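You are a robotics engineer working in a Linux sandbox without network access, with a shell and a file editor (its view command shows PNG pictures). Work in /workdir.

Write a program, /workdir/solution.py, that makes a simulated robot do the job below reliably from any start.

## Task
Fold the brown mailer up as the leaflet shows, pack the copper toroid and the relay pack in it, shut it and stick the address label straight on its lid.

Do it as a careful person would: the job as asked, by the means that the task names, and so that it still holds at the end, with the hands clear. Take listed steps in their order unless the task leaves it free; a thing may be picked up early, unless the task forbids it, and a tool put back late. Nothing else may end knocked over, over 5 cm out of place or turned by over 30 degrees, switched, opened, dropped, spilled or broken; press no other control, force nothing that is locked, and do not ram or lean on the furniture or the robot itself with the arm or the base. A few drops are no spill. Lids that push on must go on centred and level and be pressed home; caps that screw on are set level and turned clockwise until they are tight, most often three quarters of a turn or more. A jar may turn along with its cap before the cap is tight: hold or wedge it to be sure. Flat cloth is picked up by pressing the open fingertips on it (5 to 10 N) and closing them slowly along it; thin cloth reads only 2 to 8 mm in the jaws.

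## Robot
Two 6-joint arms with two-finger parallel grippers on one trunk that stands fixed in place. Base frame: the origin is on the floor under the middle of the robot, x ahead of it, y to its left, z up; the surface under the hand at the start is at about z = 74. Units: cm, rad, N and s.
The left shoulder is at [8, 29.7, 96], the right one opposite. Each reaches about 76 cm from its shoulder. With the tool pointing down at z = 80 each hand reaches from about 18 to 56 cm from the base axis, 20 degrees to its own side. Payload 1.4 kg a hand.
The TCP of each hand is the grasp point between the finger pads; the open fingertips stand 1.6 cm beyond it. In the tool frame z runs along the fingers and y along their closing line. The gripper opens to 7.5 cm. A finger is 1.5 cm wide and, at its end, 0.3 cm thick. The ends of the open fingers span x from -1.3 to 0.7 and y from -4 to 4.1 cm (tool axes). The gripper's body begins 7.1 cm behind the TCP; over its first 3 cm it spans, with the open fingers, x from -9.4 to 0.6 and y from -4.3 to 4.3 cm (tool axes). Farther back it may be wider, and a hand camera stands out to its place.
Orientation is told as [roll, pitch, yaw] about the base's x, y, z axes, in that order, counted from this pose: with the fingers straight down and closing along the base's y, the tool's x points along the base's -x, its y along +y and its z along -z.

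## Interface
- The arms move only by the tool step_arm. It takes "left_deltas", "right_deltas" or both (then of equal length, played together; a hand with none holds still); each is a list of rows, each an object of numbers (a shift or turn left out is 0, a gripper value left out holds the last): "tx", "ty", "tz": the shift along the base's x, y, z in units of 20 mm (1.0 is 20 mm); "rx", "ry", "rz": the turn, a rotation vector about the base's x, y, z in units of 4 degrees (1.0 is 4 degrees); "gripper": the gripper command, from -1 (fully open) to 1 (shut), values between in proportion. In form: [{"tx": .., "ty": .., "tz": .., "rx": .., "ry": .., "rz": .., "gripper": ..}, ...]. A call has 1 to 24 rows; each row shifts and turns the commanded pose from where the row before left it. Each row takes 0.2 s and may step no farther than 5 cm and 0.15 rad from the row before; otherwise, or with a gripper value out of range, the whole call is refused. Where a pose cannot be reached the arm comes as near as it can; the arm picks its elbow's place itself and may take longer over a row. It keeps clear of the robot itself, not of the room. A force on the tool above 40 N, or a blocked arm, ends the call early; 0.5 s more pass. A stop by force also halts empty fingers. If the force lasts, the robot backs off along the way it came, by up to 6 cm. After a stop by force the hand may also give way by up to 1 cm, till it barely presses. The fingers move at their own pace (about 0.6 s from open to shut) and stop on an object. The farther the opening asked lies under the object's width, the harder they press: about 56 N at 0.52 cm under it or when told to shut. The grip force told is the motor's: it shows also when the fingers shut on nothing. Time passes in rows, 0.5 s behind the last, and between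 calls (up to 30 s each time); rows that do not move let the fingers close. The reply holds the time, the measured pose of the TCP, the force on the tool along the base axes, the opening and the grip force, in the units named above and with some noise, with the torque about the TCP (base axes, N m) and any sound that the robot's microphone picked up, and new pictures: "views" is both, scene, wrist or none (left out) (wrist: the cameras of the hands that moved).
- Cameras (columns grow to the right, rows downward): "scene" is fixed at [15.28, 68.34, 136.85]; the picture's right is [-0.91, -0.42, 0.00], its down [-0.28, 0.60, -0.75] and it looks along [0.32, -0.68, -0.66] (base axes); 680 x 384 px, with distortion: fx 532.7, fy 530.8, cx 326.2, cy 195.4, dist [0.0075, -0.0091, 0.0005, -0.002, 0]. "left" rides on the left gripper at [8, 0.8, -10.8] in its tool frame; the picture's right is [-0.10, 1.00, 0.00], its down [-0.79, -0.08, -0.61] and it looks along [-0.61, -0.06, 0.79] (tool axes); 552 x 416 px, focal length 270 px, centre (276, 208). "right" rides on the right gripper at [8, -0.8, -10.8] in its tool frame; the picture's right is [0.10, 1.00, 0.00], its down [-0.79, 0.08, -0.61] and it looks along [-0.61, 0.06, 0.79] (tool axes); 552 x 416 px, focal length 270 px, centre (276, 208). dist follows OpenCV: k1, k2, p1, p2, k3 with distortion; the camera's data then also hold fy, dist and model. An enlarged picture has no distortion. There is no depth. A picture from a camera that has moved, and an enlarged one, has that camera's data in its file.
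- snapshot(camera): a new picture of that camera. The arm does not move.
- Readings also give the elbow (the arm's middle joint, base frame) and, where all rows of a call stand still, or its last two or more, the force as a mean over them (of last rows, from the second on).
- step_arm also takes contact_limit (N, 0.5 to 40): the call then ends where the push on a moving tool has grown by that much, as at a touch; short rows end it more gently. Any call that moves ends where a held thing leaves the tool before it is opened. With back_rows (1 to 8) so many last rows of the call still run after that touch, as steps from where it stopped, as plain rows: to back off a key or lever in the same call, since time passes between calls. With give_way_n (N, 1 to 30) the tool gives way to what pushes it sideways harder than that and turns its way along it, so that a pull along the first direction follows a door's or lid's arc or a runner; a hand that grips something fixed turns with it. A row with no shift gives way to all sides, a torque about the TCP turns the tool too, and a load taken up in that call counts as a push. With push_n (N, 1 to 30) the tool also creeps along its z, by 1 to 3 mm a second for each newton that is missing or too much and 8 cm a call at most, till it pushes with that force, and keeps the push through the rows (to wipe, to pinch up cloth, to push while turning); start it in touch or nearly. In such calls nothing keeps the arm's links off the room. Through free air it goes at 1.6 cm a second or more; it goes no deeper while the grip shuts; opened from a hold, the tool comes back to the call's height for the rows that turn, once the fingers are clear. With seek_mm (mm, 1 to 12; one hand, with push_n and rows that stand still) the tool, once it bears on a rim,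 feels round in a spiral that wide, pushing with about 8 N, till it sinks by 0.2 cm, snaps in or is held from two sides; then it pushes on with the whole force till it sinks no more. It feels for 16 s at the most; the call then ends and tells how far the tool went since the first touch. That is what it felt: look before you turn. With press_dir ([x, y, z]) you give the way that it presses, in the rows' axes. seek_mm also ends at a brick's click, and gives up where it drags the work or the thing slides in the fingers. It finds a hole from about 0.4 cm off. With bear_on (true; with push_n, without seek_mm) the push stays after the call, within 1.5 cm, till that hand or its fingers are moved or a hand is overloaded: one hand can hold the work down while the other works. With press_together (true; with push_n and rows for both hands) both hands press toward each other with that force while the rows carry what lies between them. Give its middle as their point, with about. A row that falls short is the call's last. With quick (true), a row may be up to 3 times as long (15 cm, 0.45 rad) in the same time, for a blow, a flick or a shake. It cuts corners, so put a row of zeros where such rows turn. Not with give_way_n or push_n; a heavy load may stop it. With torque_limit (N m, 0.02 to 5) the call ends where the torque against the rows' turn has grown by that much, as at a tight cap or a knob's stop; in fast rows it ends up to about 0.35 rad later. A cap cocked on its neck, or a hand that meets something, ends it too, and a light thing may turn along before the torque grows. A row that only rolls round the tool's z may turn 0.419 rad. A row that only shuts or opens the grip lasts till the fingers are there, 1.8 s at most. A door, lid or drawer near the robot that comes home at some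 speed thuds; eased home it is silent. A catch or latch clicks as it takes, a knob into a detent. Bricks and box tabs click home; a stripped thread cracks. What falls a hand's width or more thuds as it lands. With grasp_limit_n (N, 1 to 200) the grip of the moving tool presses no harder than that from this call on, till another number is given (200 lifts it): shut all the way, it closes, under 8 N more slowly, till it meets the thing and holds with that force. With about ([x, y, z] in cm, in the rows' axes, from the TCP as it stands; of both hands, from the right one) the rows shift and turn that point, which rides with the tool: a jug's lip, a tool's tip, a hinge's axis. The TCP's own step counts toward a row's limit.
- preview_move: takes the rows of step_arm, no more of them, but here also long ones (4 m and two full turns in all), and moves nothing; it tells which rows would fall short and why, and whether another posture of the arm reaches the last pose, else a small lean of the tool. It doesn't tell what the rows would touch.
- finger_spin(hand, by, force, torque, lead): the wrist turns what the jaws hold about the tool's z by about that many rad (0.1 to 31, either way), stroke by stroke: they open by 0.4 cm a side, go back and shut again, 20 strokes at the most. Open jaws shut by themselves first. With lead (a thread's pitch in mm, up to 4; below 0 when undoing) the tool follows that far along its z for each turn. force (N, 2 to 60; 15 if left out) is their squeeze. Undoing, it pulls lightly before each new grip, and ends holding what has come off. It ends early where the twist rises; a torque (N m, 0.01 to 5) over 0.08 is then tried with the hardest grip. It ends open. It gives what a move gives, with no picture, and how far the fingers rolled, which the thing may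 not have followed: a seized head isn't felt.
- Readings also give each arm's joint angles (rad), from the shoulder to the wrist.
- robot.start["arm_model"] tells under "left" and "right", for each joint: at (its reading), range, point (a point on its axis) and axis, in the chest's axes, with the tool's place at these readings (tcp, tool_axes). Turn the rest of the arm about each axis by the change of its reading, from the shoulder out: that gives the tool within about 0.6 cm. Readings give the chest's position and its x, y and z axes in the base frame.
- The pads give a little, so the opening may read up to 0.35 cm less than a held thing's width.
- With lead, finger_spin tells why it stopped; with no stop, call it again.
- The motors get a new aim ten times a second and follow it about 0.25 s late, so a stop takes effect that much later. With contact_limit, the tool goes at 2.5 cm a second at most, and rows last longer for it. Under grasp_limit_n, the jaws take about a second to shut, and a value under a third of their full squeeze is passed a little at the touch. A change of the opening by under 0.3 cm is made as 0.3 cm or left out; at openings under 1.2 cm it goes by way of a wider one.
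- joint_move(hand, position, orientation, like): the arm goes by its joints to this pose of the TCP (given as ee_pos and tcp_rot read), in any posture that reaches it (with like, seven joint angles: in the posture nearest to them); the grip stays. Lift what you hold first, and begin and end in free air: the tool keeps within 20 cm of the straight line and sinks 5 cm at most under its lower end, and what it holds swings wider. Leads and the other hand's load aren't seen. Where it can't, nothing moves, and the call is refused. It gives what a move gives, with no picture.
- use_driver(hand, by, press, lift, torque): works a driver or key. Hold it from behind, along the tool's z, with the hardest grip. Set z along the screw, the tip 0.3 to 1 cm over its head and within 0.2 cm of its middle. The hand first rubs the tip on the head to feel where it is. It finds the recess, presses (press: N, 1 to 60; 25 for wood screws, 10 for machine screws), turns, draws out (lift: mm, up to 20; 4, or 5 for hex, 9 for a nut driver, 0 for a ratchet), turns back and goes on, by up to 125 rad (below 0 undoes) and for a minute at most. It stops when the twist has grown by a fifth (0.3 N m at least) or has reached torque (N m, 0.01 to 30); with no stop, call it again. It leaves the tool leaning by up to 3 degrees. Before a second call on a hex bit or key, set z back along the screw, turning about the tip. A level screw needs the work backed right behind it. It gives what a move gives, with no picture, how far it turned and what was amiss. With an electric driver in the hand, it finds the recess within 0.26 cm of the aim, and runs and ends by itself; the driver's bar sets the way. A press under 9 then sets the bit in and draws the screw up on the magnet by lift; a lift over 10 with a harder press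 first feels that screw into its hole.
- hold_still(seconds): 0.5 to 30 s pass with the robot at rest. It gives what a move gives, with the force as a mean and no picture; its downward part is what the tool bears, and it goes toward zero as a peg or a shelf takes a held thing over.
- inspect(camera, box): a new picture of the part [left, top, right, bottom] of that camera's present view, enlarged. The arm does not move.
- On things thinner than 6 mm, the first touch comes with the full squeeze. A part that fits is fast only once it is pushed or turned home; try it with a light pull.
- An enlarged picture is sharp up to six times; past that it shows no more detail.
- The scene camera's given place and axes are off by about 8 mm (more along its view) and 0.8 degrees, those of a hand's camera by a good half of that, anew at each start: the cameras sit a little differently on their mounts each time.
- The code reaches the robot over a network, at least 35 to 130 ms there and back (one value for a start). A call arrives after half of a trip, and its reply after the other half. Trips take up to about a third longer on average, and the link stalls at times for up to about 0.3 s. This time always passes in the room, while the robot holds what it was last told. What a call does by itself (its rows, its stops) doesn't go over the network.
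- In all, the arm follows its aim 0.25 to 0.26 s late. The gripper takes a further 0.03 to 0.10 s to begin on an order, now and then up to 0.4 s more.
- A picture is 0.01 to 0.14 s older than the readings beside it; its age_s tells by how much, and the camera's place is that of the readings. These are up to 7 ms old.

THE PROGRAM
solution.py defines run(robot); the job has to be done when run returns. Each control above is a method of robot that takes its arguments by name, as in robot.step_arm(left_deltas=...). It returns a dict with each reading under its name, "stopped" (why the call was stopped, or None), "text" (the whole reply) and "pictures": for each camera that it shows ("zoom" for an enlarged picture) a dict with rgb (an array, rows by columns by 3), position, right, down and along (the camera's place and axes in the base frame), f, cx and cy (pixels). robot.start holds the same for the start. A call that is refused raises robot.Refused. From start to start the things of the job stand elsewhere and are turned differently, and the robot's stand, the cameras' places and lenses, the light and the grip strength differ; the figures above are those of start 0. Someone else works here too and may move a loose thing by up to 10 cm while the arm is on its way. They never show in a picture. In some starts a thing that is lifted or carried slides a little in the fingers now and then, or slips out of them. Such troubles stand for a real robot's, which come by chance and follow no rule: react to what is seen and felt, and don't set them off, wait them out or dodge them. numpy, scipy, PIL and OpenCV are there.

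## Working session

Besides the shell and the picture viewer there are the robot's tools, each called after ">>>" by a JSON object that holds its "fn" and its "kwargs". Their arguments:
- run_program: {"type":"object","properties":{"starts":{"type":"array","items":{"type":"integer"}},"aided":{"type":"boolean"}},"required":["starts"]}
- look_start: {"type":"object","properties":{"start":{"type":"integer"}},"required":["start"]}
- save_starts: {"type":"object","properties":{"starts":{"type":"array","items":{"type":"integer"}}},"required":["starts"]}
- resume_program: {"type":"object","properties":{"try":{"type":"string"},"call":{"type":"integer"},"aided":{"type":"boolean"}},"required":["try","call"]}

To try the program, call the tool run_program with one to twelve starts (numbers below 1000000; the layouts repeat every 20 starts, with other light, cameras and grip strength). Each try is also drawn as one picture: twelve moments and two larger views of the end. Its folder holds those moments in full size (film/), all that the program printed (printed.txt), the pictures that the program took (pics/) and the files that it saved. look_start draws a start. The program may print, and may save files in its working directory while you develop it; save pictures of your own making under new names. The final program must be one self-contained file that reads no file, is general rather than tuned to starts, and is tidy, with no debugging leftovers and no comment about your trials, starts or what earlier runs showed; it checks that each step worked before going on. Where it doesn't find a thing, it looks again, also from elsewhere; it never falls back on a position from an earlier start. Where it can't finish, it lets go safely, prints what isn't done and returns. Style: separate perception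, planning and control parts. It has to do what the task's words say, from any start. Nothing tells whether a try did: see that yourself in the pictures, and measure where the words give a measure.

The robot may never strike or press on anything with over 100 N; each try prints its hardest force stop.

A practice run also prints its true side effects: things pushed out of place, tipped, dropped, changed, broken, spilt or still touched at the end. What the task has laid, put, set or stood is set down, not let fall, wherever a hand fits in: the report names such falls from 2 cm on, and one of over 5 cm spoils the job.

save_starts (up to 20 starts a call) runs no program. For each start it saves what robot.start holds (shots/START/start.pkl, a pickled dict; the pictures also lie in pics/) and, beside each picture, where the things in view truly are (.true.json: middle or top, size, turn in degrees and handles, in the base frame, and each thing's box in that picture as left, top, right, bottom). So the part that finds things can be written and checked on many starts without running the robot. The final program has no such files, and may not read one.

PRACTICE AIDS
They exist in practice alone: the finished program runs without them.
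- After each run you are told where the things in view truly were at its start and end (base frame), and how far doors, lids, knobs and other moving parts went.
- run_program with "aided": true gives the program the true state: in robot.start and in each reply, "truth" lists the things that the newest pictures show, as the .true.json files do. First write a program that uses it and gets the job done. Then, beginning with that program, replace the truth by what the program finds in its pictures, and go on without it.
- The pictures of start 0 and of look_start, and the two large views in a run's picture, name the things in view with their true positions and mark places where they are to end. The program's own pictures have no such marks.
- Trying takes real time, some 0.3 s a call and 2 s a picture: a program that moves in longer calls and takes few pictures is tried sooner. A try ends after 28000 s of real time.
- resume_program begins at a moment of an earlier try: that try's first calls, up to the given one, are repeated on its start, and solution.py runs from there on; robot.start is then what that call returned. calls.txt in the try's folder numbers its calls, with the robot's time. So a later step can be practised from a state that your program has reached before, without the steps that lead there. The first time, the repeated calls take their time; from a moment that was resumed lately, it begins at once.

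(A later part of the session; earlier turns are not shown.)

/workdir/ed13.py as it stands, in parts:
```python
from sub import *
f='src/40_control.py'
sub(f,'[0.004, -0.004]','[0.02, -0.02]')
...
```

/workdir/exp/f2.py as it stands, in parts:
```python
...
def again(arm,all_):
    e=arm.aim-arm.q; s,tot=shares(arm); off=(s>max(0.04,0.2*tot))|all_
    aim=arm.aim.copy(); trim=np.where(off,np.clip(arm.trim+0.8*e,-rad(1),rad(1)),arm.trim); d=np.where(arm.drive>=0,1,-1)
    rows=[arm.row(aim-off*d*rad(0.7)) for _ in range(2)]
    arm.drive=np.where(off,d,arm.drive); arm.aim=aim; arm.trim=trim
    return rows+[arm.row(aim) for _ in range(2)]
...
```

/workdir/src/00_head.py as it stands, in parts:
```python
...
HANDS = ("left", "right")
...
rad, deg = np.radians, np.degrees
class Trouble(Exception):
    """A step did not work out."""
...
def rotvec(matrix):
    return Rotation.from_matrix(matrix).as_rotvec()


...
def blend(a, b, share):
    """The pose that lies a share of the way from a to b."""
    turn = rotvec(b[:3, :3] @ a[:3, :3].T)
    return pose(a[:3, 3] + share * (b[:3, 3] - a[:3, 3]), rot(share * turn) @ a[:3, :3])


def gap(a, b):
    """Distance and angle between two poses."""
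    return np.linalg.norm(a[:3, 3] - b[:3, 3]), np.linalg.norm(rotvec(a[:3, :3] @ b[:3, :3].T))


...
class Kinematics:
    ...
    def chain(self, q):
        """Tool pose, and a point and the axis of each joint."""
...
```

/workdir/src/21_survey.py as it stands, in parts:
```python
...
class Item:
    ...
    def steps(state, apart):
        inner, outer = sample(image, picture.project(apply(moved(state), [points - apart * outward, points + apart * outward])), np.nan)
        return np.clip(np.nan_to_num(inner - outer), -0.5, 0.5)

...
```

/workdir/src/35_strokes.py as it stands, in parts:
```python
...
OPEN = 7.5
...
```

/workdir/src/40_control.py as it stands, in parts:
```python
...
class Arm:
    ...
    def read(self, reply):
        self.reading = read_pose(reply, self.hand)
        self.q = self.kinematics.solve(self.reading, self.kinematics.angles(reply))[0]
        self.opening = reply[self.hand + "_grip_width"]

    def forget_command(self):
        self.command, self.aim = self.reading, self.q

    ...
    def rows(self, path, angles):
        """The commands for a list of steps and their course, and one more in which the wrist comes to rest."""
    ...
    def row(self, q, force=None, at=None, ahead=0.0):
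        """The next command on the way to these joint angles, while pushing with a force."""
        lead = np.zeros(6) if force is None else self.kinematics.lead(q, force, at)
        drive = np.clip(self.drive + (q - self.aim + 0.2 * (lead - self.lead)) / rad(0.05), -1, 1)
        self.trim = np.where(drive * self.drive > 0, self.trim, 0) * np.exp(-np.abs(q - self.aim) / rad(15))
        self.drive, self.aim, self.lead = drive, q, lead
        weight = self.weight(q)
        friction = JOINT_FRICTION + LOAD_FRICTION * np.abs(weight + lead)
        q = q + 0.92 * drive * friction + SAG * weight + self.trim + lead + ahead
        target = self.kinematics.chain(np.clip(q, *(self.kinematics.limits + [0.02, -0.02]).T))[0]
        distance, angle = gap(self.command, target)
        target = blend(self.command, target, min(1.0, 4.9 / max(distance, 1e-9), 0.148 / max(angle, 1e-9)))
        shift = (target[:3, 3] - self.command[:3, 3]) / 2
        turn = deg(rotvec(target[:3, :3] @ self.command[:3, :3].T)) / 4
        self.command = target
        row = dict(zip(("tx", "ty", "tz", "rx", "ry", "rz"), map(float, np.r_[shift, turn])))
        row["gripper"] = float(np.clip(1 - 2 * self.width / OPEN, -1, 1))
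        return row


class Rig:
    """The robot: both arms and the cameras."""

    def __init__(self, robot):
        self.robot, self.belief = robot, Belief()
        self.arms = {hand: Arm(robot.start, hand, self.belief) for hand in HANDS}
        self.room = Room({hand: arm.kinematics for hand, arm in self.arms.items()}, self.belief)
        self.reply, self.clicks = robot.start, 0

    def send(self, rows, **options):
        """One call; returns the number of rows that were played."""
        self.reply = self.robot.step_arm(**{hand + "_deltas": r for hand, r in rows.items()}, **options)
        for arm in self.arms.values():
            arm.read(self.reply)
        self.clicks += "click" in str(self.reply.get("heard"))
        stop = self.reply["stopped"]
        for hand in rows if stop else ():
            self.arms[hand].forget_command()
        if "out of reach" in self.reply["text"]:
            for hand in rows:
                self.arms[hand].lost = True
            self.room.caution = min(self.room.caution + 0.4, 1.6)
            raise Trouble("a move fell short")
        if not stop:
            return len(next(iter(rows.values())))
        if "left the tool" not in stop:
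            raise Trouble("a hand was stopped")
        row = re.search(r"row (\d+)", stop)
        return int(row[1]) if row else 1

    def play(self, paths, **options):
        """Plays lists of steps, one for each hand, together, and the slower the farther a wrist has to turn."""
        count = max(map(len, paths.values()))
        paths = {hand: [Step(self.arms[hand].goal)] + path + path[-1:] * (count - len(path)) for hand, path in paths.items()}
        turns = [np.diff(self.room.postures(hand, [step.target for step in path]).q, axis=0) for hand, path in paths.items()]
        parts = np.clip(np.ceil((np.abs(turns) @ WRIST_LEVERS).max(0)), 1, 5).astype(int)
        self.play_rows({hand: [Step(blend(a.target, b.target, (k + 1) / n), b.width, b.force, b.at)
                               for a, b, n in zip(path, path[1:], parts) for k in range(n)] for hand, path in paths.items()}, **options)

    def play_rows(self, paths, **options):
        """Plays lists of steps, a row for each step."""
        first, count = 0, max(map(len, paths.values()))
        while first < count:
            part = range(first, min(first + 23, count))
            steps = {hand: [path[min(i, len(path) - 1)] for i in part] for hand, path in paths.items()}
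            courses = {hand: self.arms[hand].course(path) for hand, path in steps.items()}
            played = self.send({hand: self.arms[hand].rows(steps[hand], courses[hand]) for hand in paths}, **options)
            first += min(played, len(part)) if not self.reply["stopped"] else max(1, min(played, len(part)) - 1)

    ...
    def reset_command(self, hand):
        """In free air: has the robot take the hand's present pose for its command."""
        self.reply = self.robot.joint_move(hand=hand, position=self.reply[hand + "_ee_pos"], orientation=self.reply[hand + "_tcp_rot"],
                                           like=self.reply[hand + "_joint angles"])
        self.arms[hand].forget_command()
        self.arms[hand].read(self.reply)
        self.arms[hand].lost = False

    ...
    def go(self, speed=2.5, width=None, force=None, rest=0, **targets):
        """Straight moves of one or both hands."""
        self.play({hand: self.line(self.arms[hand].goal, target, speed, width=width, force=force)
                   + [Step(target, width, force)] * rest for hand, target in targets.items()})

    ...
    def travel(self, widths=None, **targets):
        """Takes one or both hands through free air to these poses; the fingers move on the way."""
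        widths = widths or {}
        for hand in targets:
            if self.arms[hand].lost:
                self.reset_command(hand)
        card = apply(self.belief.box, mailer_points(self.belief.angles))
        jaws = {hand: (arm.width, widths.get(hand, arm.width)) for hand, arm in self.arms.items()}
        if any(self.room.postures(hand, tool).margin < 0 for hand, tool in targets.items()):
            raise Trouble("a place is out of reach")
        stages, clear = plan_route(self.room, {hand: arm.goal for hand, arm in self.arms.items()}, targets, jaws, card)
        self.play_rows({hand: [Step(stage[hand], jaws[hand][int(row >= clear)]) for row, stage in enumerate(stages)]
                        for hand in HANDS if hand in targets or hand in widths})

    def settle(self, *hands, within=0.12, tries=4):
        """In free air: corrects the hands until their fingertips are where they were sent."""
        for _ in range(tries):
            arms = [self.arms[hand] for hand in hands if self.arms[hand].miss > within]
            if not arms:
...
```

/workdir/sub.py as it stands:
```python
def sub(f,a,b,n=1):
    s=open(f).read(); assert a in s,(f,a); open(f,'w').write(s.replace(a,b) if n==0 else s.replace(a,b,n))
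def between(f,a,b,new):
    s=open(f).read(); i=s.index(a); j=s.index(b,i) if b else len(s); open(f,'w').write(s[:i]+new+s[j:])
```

```bash
cd /workdir && cp -r src old/src_0535 && cat > e1.py <<'E'
from sub import *
f='src/40_control.py'
between(f,'''        target = self.kinematics.chain(np.clip(q''','''class Rig:''','''        return self.row_toward(self.kinematics.chain(np.clip(q, *(self.kinematics.limits + [0.02, -0.02]).T))[0])

    def row_toward(self, target):
        """The row that takes the command as far toward a pose as one row may."""
        distance, angle = gap(self.command, target)
        target = blend(self.command, target, min(1.0, 4.9 / max(distance, 1e-9), 0.148 / max(angle, 1e-9)))
        shift = (target[:3, 3] - self.command[:3, 3]) / 2
        turn = deg(rotvec(target[:3, :3] @ self.command[:3, :3].T)) / 4
        self.command = target
        row = dict(zip(("tx", "ty", "tz", "rx", "ry", "rz"), map(float, np.r_[shift, turn])))
        row["gripper"] = float(np.clip(1 - 2 * self.width / OPEN, -1, 1))
        return row

    def renewal(self):
        """The rows that give the last command anew, after a stop has dropped it."""
        last, self.command = self.command, self.reading
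        return [self.row_toward(blend(self.reading, last, share)) for share in np.linspace(0.2, 1, 5)]


''')
between(f,'''    def send(self, rows''','''    def play(self, paths''','''    def send(self, rows, **options):
        """One call; returns the row in which it ended because a held thing had left the fingers, or None.
        Any stop drops the commands of both hands; a hand that was only holding is then given its command again."""
        self.reply = self.robot.step_arm(**{hand + "_deltas": r for hand, r in rows.items()}, **options)
        self.clicks += "click" in str(self.reply.get("heard"))
        stop, short = self.reply["stopped"], "out of reach" in self.reply["text"]
        failed = short or (stop and "left the tool" not in stop)
        for hand, arm in self.arms.items():
            arm.read(self.reply)
            arm.lost |= short and hand in rows
            if stop and (failed or hand in rows):
                arm.forget_command()
        if failed:
            self.room.caution = min(self.room.caution + 0.4 * short, 1.6)
            raise Trouble("a move fell short" if short else "a hand was stopped")
        if not stop:
            return None
        for hand in set(HANDS) - set(rows):
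            self.send({hand: self.arms[hand].renewal()})
        row = re.search(r"row (\\d+)", stop)
        return int(row[1]) if row else 1

''')
sub(f,'''            played = self.send({hand: self.arms[hand].rows(steps[hand], courses[hand]) for hand in paths}, **options)
            first += min(played, len(part)) if not self.reply["stopped"] else max(1, min(played, len(part)) - 1)''',
'''            stopped = self.send({hand: self.arms[hand].rows(steps[hand], courses[hand]) for hand in paths}, **options)
            first += len(part) if stopped is None else max(1, min(stopped, len(part)) - 1)''')
sub(f,'''                        for hand in HANDS if hand in targets or hand in widths})
''','''                        for hand in HANDS if hand in targets or hand in widths})
        for hand, target in targets.items():
            if self.arms[hand].miss > 2:
                self.reset_command(hand)
                self.go(**{hand: target})
''')
E
python3 e1.py; cat src/35_strokes.py src/22_tracking.py
```

```text
# ---------------------------------------------------------------- planning: strokes, in the mailer's frame

OPEN = 7.5
CREASE_MOMENT = 0.7  # N cm, for each cm of crease
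PRESS = 20.0  # N: with which a hand holds the blank down
FACE_SLOPE = rad(8)  # of the fingers' outer faces


class Step:
    """One row's aim for one hand: the tool's pose, the opening, and a force to push with at a point of the tool."""

    def __init__(self, target, width=None, force=None, at=(0, 0, TIP)):
        self.target, self.width, self.force, self.at = target, width, force, at

    def within(self, frame):
        return Step(frame @ self.target, self.width, None if self.force is None else frame[:3, :3] @ self.force, self.at)


def raised(tool, height):
    return pose(height * Z) @ tool


class Edge:
    """A spot on the outer edge of a panel that lies on the table, and the arc on which it rises."""

    def __init__(self, name, spot):
        _, point, self.axis, _ = PANELS[name]
        self.name, self.out = name, np.cross(Z, self.axis)
        self.moment = CREASE_MOMENT * np.ptp(PANELS[name][3] @ self.axis)
        self.length = (vec(*spot, 0) - point) @ self.out
        self.hinge = vec(*spot, CARD / 2) - self.length * self.out

    def direction(self, angle):
        return self.out * math.cos(angle) + Z * math.sin(angle)


class Pinch:
    """Raises a flat panel with one hand: one open finger stands on its parent, the other is shut on its edge,
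    and the hand rolls over the standing finger."""

    FIRST_ROLL, WIDTH = rad(8), 4.5
    # From try to try: degrees by which the standing finger is lower, the gap left at the edge, and the press (N).
    TRIES = ((0, 0.45, 19), (0.6, 0.65, 21), (-0.6, 0.55, 21), (1.2, 0.5, 19), (-1.2, 0.7, 20))
    SQUEEZE = dict(grasp_limit_n=20)

    def __init__(self, edge, hand, side, slant, roll):
        self.edge, self.hand, self.roll = edge, hand, rad(roll)
        upright = aimed(Z + side * math.tan(rad(slant)), side)
        outer, self.middle = np.sign(upright[:, 1] @ edge.out) * Y, vec(0.45 * np.sign(slant), 0, TIP)
        self.catching, self.standing = self.middle + 3.73 * outer, self.middle - 3.8 * outer
        self.axes = rot(-edge.axis * (CARD + 0.03) / OPEN) @ upright
        rolling = self.rolling(self.start(), np.linspace(0, self.roll, 3), 25)
        self.stroke = [Step(raised(self.start(), 2.5), OPEN)] + rolling + [Step(raised(rolling[-1].target, 3), OPEN)]

    def start(self, angle=0.0, attempt=0):
        """The tool's pose before its fingers shut on a panel that stands at this angle."""
        tilt, gap, _ = self.TRIES[attempt % len(self.TRIES)]
        spot = self.edge.hinge * [1, 1, 0] + self.edge.out * (self.edge.length * math.cos(angle) + gap + 0.3 * (angle > 0))
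        level = placed(self.axes, spot, self.catching)
        if angle > 0:
            return turn_about(apply(level, self.standing), self.edge.axis * 0.3 * self.edge.length * math.sin(angle) / OPEN) @ level
        return turn_about(apply(level, self.middle), self.edge.axis * rad(tilt)) @ level

    def rolling(self, start, rolls, press):
        return [Step(turn_about(apply(start, self.standing), self.edge.axis * roll) @ start, self.WIDTH, -Z * press, self.standing)
                for roll in rolls]

    def fits(self, room, frame, angles):
        return (apply(frame @ self.start(), self.catching)[0] > room.things["table"].edge + 0.6
                and room.allows(self.hand, [step.within(frame) for step in self.stroke], standing_card(frame, [angles], family(self.edge.name))))


class Press:
    """Holds the mailer down with the shut fingertips."""

    def __init__(self, axes, point, force=PRESS, width=0.0, touched=()):
        lowest = tip_corner(axes, -Z) * [1, abs(axes[2, 1]) > 0.05, 1]
        self.tool, self.force, self.width, self.touched = placed(axes, point, lowest), -Z * force, width, touched
        self.approach = raised(self.tool, 2)

    def taking(self):
        return [Step(raised(self.tool, 1))] + touch_down(self.tool, -self.force[2])

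    def loosening(self):
        return []

    def leaving(self):
        return [Step(self.tool, force=-Z * press) for press in (5, 0)] + [Step(raised(self.tool, z)) for z in (0.5, 1.5, 3)]


def leaning_axes(side, near, out, back, turn):
    """Tool axes that lean by so many degrees toward two directions, the camera being turned from the second toward the first."""
    return aimed(Z + side * math.tan(rad(out)) + near * math.tan(rad(back)), near * math.cos(rad(turn)) + side * math.sin(rad(turn)))


def presses(hand, points, frame, height=CARD, force=PRESS, touched=()):
    """Ways for one hand to press on one of these points, the more upright ones first."""
    side = frame[:3, :3].T @ Y * -SIDES[hand]
    near = frame[:3, :3].T @ -X
    leans = [(15, 15), (25, 0), (25, 25), (5, 30), (25, -15), (38, 0), (35, 25), (15, 40), (38, -20), (48, 0), (45, 30),
             (54, 0), (54, 25)]
    axes = [leaning_axes(side, near, *lean, turn) for lean in leans for turn in (45, 0, 90)]
    return [Press(a, vec(*point, height), force, 0.0, touched) for point in points for a in axes]


class Grip:
    """Holds the mailer by the faces of a panel."""

    width = 5.0

    def __init__(self, tool, touched, first, force=5, reach_in=5.0):
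        """`first` is the pose in which the panel is taken."""
        self.tool, self.touched, self.first, self.force, self.reach_in = tool, touched, first, -Z * force, reach_in
        self.approach = self.first @ pose(-reach_in * Z)

    def taking(self):
        return ([Step(blend(self.approach, self.first, share)) for share in (0.2, 0.5, 0.76, 1, 1)]
                + [Step(self.first, 0)] * 4 + self.setting())

    def setting(self):
        return [Step(blend(self.first, self.tool, share), force=self.force) for share in np.linspace(0.2, 1, 5)]

    def loosening(self):
        return [Step(self.tool, 0, self.force * 0.3)] + [Step(self.tool, self.width)] * 2

    def leaving(self):
        return [Step(self.tool @ pose(-Z * self.reach_in * k)) for k in (0.2, 0.6, 1)]


class FrontGrip(Grip):
    """Holds the mailer by its front wall, and sets that wall upright."""

    def __init__(self, hand, angles, along, slant, height=2.8, width=5.0):
        side, self.hand, self.width, self.wall = SIDES[hand] * X, hand, width, angles["front"]
        flat = placed(aimed(-Y + side * math.tan(rad(slant)), side), vec(0, -HALF_WIDTH - height, CARD / 2) + along * side, (0, 0, TIP))
        upright, first = (panel_poses({"front": wall})["front"] @ flat for wall in (rad(89), self.wall))
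        super().__init__(upright, ("front",), first, 9, np.interp(slant, [38, 57], [5, 6.5]))

    def lifting(self, tilts):
        """Steps that tilt the mailer about its back edge by so many degrees."""
        return [Step(tilted(rad(tilt)) @ self.tool) for tilt in tilts]

    def rocking(self, tilts):
        """Steps that tilt the mailer about its edge on this hand's side by so many degrees."""
        s = SIDES[self.hand]
        return [Step(turn_about(s * HALF_LENGTH * X, s * rad(tilt) * Y) @ self.tool) for tilt in tilts]


def front_grips(hand, angles):
    return [FrontGrip(hand, angles, along, slant) for slant in (28, 38) for along in (4.4, 3.2)]


class Fold:
    """Folds a raised panel right over with the flat of the shut fingers while the other hand holds the blank."""

    DEPTH = 1.8

    def __init__(self, edge, hand, side, slant, lean, anchors):
        """The fingers slant to one side, and lean outward, by so many degrees."""
        self.edge, self.hand, self.anchors, self.hold = edge, hand, anchors, None
        self.axes = aimed(Z + edge.out * math.tan(rad(lean)) + side * math.tan(rad(slant)), side)
        self.face = rad(90 - lean) + FACE_SLOPE
        self.corner = tip_corner(self.axes, -edge.out - Z)
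        self.stroke = [Step(self.tool(rad(angle), depth, beyond))
                       for angle, depth, beyond in ((25, 1.4, 1), (65, 1.6, 0), (110, self.DEPTH, 0), (155, self.DEPTH, 0))]

    def tool(self, angle, depth=0.0, beyond=0.0):
        """The tool's pose with the panel's edge lying on the finger, `depth` above its tip."""
        edge = self.edge
        tip = (edge.hinge + edge.length * edge.direction(angle) - depth * edge.direction(max(angle, self.face))
               - CARD / 2 * edge.direction(angle + math.pi / 2))
        return placed(self.axes, tip + beyond * edge.out, self.corner)

    def fits(self, room, frame, angles):
        """Whether both hands have room with the mailer in this frame; chooses the holding hand's pose."""
        holder, name = OTHER[self.hand], self.edge.name
        if not room.allows(self.hand, [step.within(frame) for step in self.stroke], standing_card(frame, [angles], family(name))):
            return False
        swept = [{name: angle} for angle in rad([45, 70, 90, 110, 135, 160])]
        self.hold = choose_hold(room, holder, frame, presses(holder, self.anchors, frame), self.stroke, swept)
        return self.hold is not None


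class Together:
    """Strokes of several kinds that must all have room; of each kind the first that has is chosen."""

    def __init__(self, *kinds):
        self.kinds, self.chosen = kinds, []

    def fits(self, room, frame, angles):
        found = (fitting(room, frame, ways, angles) for ways in self.kinds)
        self.chosen = list(itertools.takewhile(bool, found))
        return len(self.chosen) == len(self.kinds)


def pinches(hands):
    """The ways to raise the flat front wall, the preferred ones first."""
    return [Pinch(Edge("front", (along * SIDES[hand], -10.2)), hand, SIDES[hand] * X, slant, roll)
            for roll in (30, 25) for hand in hands for slant in (0, 8, 15) for along in (3.5, 7)]


def front_folds():
    """The ways to fold the raised front wall over."""
    return [Fold(Edge("front", (along * s, -10.2)), hand, s * X, slant, lean, [(-2 * s, 2.6), (-4 * s, 2.6)])
            for lean in (0, -10) for slant in (12, 22, 30) for along in (5.5, 7.5) for hand, s in SIDES.items()]


def touch_down(tool, press, at=(0, 0, TIP)):
    """Steps that bring the fingertips down on a spot and press."""
    return [Step(raised(tool, z)) for z in (0.5, 0.15)] + [Step(tool, force=-Z * press * k, at=at) for k in (0.3, 0.65, 1, 1)]
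# ---------------------------------------------------------------- perception: the mailer's edges


class Outline:
    """Points along the edges of the mailer's panels."""

    def __init__(self, spacing=0.4):
        points, outward, panel = [], [], []
        for index, (_, _, _, corners) in enumerate(PANELS.values()):
            for a, b in zip(corners, np.roll(corners, -1, 0)):
                count = max(1, int(np.linalg.norm(b - a) / spacing))
                points += [a + (b - a) * (i + 0.5) / count for i in range(count)]
                outward += [np.cross(unit(b - a), Z)] * count
                panel += [index] * count
        self.points, self.outward, self.panel = np.array(points), np.array(outward), np.array(panel)
        self.carries = np.array([[name in family(hinge) for hinge in HINGES] for name in PANEL_NAMES])


OUTLINE = Outline()


class Model:
    """The mailer at a pose and a set of hinge angles."""

    def __init__(self, box, angles):
        local = panel_poses(angles)
        self.poses = np.array([box @ local[name] for name in PANEL_NAMES])
        own = self.poses[OUTLINE.panel]
        self.points = np.einsum("nij,nj->ni", own[:, :3, :3], OUTLINE.points) + own[:, :3, 3]
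        self.outward, self.faces = np.einsum("nij,nj->ni", own[:, :3, :3], OUTLINE.outward), own[:, :3, 2]

    def first_hit(self, eye, rays):
        """For each ray, the depth at which it first meets a panel (inf for none), and that panel's normal."""
        nearest, normals = np.full(len(rays), np.inf), np.zeros_like(rays)
        for t, (_, _, _, corners) in zip(self.poses, PANELS.values()):
            start, way = (eye - t[:3, 3]) @ t[:3, :3], rays @ t[:3, :3]
            depth = (CARD / 2 - start[2]) / np.where(np.abs(way[:, 2]) < 1e-9, 1e-9, way[:, 2])
            spots = (start + depth[:, None] * way)[:, :2]
            near = np.flatnonzero((depth > 0) & (depth < nearest)
                                  & np.all((spots > corners.min(0)[:2]) & (spots < corners.max(0)[:2]), 1))
            hit = near[inside_polygon(corners, spots[near])] if len(near) else near
            nearest[hit], normals[hit] = depth[hit], t[:3, 2]
        return nearest, normals

    def jacobian(self, belief, chosen, gradients):
        """Rows for residuals with these gradients at some outline points, over the mailer's part of the state."""
        points = self.points[chosen]
        rows = np.zeros((len(points), len(belief.mean)))
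        rows[:, belief.part["box"]] = np.c_[gradients, np.cross(points - self.poses[0, :3, 3], gradients)]
        for j, name in enumerate(HINGES):
            _, pivot, axis, _ = PANELS[name]
            t = self.poses[j + 1]
            lever = np.cross(points - apply(t, pivot), gradients) @ (t[:3, :3] @ axis)
            rows[:, belief.hinge(name)] = lever * OUTLINE.carries[OUTLINE.panel[chosen], j]
        return rows


class Edges:
    """The outline points that a picture should show as an edge, with their pixels and outward normals there."""

    def __init__(self, picture, model, among=slice(None)):
        self.picture, self.model, eye = picture, model, picture.pose[:3, 3]
        chosen = np.arange(len(model.points))[among]
        depth = apply(inv(picture.pose), model.points[chosen])[:, 2]
        pixels = picture.project(model.points[chosen])
        chosen, depth, pixels = (a[(depth > 3) & np.all((pixels > 3) & (pixels < picture.size - 4), 1)] for a in (chosen, depth, pixels))
        points, outward, faces = model.points[chosen], model.outward[chosen], model.faces[chosen]
        tangents = picture.project(points + 0.05 * np.cross(faces, outward)) - pixels
        normals = tangents[:, ::-1] * [1, -1] / (np.linalg.norm(tangents, axis=1, keepdims=True) + 1e-9)
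        normals *= np.sign(np.sum(normals * (picture.project(points + 0.05 * outward) - pixels), 1))[:, None]
        scale = picture.f / depth
        probes = pixels + normals * scale[:, None] * vec(0, 0.1, 0.5)[:, None, None]
        hits, behind = model.first_hit(eye, picture.rays(probes.reshape(-1, 2)))
        hits, behind = hits.reshape(3, -1), behind.reshape(3, -1, 3)
        skyline = np.isinf(hits[1:]).all(0)
        stands_out = (hits[1] > depth + 1) | (np.abs(np.sum(behind[2] * faces, 1)) < 0.85)
        keep = skyline | ((hits[0] > depth - 0.3) & (hits[2] > depth - 1) & np.isfinite(hits[2]) & stands_out)
        self.chosen, self.pixels, self.normals, self.scale, self.skyline = (a[keep] for a in (chosen, pixels, normals, scale, skyline))

    def across(self, image, offsets, border=0.0):
        """An image's values at these offsets (pixels) along each normal."""
        if not len(self.chosen):
            return np.zeros((0, np.shape(offsets)[-1]))
        return sample(image.astype(np.float32), self.pixels[:, None] + self.normals[:, None] * offsets[..., None], border)

    def strengths(self, reach):
        """Offsets, and at each how clear an edge the picture has there (1 is barely clear), where it is not hidden."""
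        picture, offsets = self.picture, np.arange(-reach - 2, reach + 2.1, 0.5)
        warmth, light = self.across(picture.warmth, offsets, np.nan), self.across(np.log(picture.colours.light), offsets, np.nan)
        hidden = self.across(picture.colours.hidden, offsets, 1.0) > 0
        cooler = np.nan_to_num(warmth[:, :-4] - warmth[:, 4:]) * (warmth[:, 4:] < 0.3) / 0.07
        shaded = np.nan_to_num(np.abs(light[:, :-4] - light[:, 4:])) * (np.minimum(warmth[:, :-4], warmth[:, 4:]) > 0.36) / 0.12
        clear = ~(hidden[:, :-4] | hidden[:, 4:])
        return offsets[2:-2], np.where(self.skyline[:, None], cooler, np.minimum(shaded, 5)) * clear, clear[:, clear.shape[1] // 2]

    def matches(self, reach):
        """For the points with a clear edge within reach: their places in these arrays, and that edge's offset."""
        offsets, strengths, seen = self.strengths(reach)
        rows = np.arange(len(strengths))
        best = np.clip(np.argmax(strengths * np.exp(-0.5 * (offsets / reach) ** 2), 1), 2, len(offsets) - 3)
        near = np.maximum(np.stack([strengths[rows, best + k] for k in range(-2, 3)], 1), 0)
        good = np.flatnonzero((strengths[rows, best] > 1) & seen & (self.skyline | (reach <= 12)))
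        return good, (offsets[best] + 0.5 * (near @ np.arange(-2, 3)) / (near.sum(1) + 1e-9))[good]

    def support(self):
        """Evidence for the edges being where they are drawn, less that of the table showing inside them."""
        offsets, strengths, seen = self.strengths(3)
        found = np.clip(strengths * np.exp(-0.5 * (offsets / 3) ** 2) / 1.5, 0, 1).max(1, initial=0)
        bare = self.across(self.picture.colours.pale, -0.3 * self.scale[:, None])[:, 0] * self.skyline
        beyond = self.across(self.picture.colours.pale, 0.4 * self.scale[:, None])[:, 0]
        return np.sum((found - np.where(self.skyline & (beyond == 0), 0.1, 0.35) - bare) * seen)

    def contradictions(self, table):
        """How many probes beside the silhouette show table for card or card for table, and how many tell either."""
        colours, sides = self.picture.colours, self.scale[:, None] * [-0.6, 1.2]
        pale, brown = self.across(colours.pale, sides) > 0.5, self.across(colours.brown, sides) > 0.5
        outside = np.isinf(self.model.first_hit(self.picture.pose[:3, 3], self.picture.rays(self.pixels + self.normals * sides[:, 1:]))[0])
        inside = np.isfinite(self.model.first_hit(self.picture.pose[:3, 3], self.picture.rays(self.pixels + self.normals * sides[:, :1]))[0])
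        ground = self.picture.on_level(self.pixels + self.normals * sides[:, 1:], TABLE_Z)
        telling = (inside & outside & self.skyline & table.shows_bare(ground) & (self.picture.rays(self.pixels)[:, 2] < 0) & (pale | brown).all(1))
        telling &= pale[:, 1] | (self.across(colours.light, sides)[:, 1] > 0.45)
        return vec(np.sum(telling & (pale[:, 0] | brown[:, 1])), np.sum(telling))


def fit_mailer(belief, pictures, reaches=(20, 12, 8, 5, 3, 3)):
    """Updates the belief from these pictures; returns the number of edge points that agree."""
    prior, precision = belief.mean.copy(), np.linalg.inv(belief.cov)
    for reach in reaches:
        model, rows, misses, trust = Model(belief.box, belief.angles), [], [], []
        for picture in pictures:
            camera, pivot = belief.place_camera(picture)
            edges = Edges(picture, model)
            good, offsets = edges.matches(reach)
            chosen = edges.chosen[good]
            gradients = picture.gradients(model.points[chosen], edges.normals[good])
            rows.append(model.jacobian(belief, chosen, gradients)
                        - np.c_[gradients, np.cross(model.points[chosen] - pivot, gradients)] @ camera)
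            misses.append(offsets)
            trust.append(np.where(edges.skyline[good], 1, 0.15) * min(1.0, (14 / np.median(np.r_[edges.scale, 1])) ** 2))
        rows, misses, trust = np.vstack(rows), np.concatenate(misses), np.concatenate(trust)
        step, sigma = np.zeros_like(prior), max(reach / 4, 0.8)
        for width in (reach / 2, reach / 4, reach / 5, reach / 5):
            weights = trust / (1 + ((misses - rows @ step) / width) ** 2) / sigma ** 2
            information = precision + rows.T @ (rows * weights[:, None])
            step = np.linalg.solve(information, rows.T @ (weights * misses) + precision @ (prior - belief.mean))
        belief.mean = belief.mean + step
    belief.cov = np.linalg.inv(information)
    for picture in pictures:
        belief.place_camera(picture)
    return int(np.sum(np.abs(misses - rows @ step) < 1))


def fit_blank(belief, pictures):
    """Whether these pictures show the flat blank; fits the belief to them, one after the other."""
    frame = find_blank(pictures)
    if frame is not None:
        belief.put(frame, 2.5, 10)
        for picture in pictures:
            for hand in HANDS:
                belief.hand_moved(hand)
            fit_mailer(belief, [picture], (40, 28, 18, 12, 8, 5, 3, 3))
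        for picture in pictures:
            belief.place_camera(picture)
    return frame is not None


def search_hinge(belief, pictures, name, table):
    """Sets a hinge's angle to the one that these pictures bear out best, with a slight liking for the expected one."""
    expected, (_, pivot, axis, _) = belief.angles[name], PANELS[name]
    carried = OUTLINE.carries[OUTLINE.panel, HINGES.index(name)] & (np.linalg.norm(np.cross(OUTLINE.points - pivot, axis), axis=1) > 0.4)

    def score(angle):
        model = Model(belief.box, {**belief.angles, name: angle})
        return sum(Edges(picture, model, carried).support() for picture in pictures) - 4 * min(1.0, abs(angle - expected) / rad(30))

    def against(angle):
        model = Model(belief.box, {**belief.angles, name: angle})
        return sum(Edges(picture, model).contradictions(table)[0] for picture in pictures)

    angles = rad(np.arange(-6, 116, 2 if len(family(name)) > 2 else 3))
    scores = np.array([score(angle) for angle in angles])
    peaks = sorted(np.flatnonzero(scores == maximum_filter1d(scores, 7)), key=lambda i: -scores[i])[:4]
    belief.expect(name, deg(angles[max(peaks, key=lambda i: scores[i] - 0.4 * against(angles[i]))]), 3)


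def reassess(belief, pictures, hinges, table):
    """Fits the mailer to the pictures when these hinges may stand at any angle."""
    trial = belief.copy()
    fit_mailer(trial, pictures)
    for name in hinges:
        search_hinge(trial, pictures, name, table)
        belief.expect(name, deg(trial.angles[name]), 3)
    fit_mailer(belief, pictures)


def relocate(belief, pictures, span=13.0):
    """Moves the mailer to where the pictures show card within its silhouette and table around it, if that is elsewhere."""
    box, model = belief.box, Model(belief.box, belief.angles)
    shifts = np.arange(-span, span + 0.1, 1.0)
    frames = np.array([box @ level(x, y, yaw, 0) for yaw in rad(np.arange(-45, 46, 5)) for x in shifts for y in shifts] + [box])
    scores = np.zeros(len(frames))
    for picture in pictures:
        edges = Edges(picture, model)
        evidence = np.float32(picture.colours.brown * 1.0 - picture.colours.pale)
        pixels, normals, scale = (a[edges.skyline][::3] for a in (edges.pixels, edges.normals, edges.scale))
        for beyond in (-0.8, 0.8, 2.0) if len(pixels) else ():
            points = picture.pose[:3, 3] + picture.rays(pixels + normals * beyond * scale[:, None]) * (picture.f / scale)[:, None]
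            moved = apply(inv(box), points) @ np.swapaxes(frames[:, :3, :3], 1, 2) + frames[:, None, :3, 3]
            scores += sample(evidence, picture.project(moved)).sum(1) * (1 if beyond < 0 else -0.5)
    best = frames[np.argmax(scores)]
    if scores[-1] < 0.8 * scores.max():
        belief.put(best, 1.0, 4)


def out_of_place(belief, pictures, table):
    """Whether these pictures contradict the mailer's believed silhouette."""
    model = Model(belief.box, belief.angles)
    against, telling = sum(Edges(picture, model).contradictions(table) for picture in pictures)
    return against > 8 + 0.4 * telling
```

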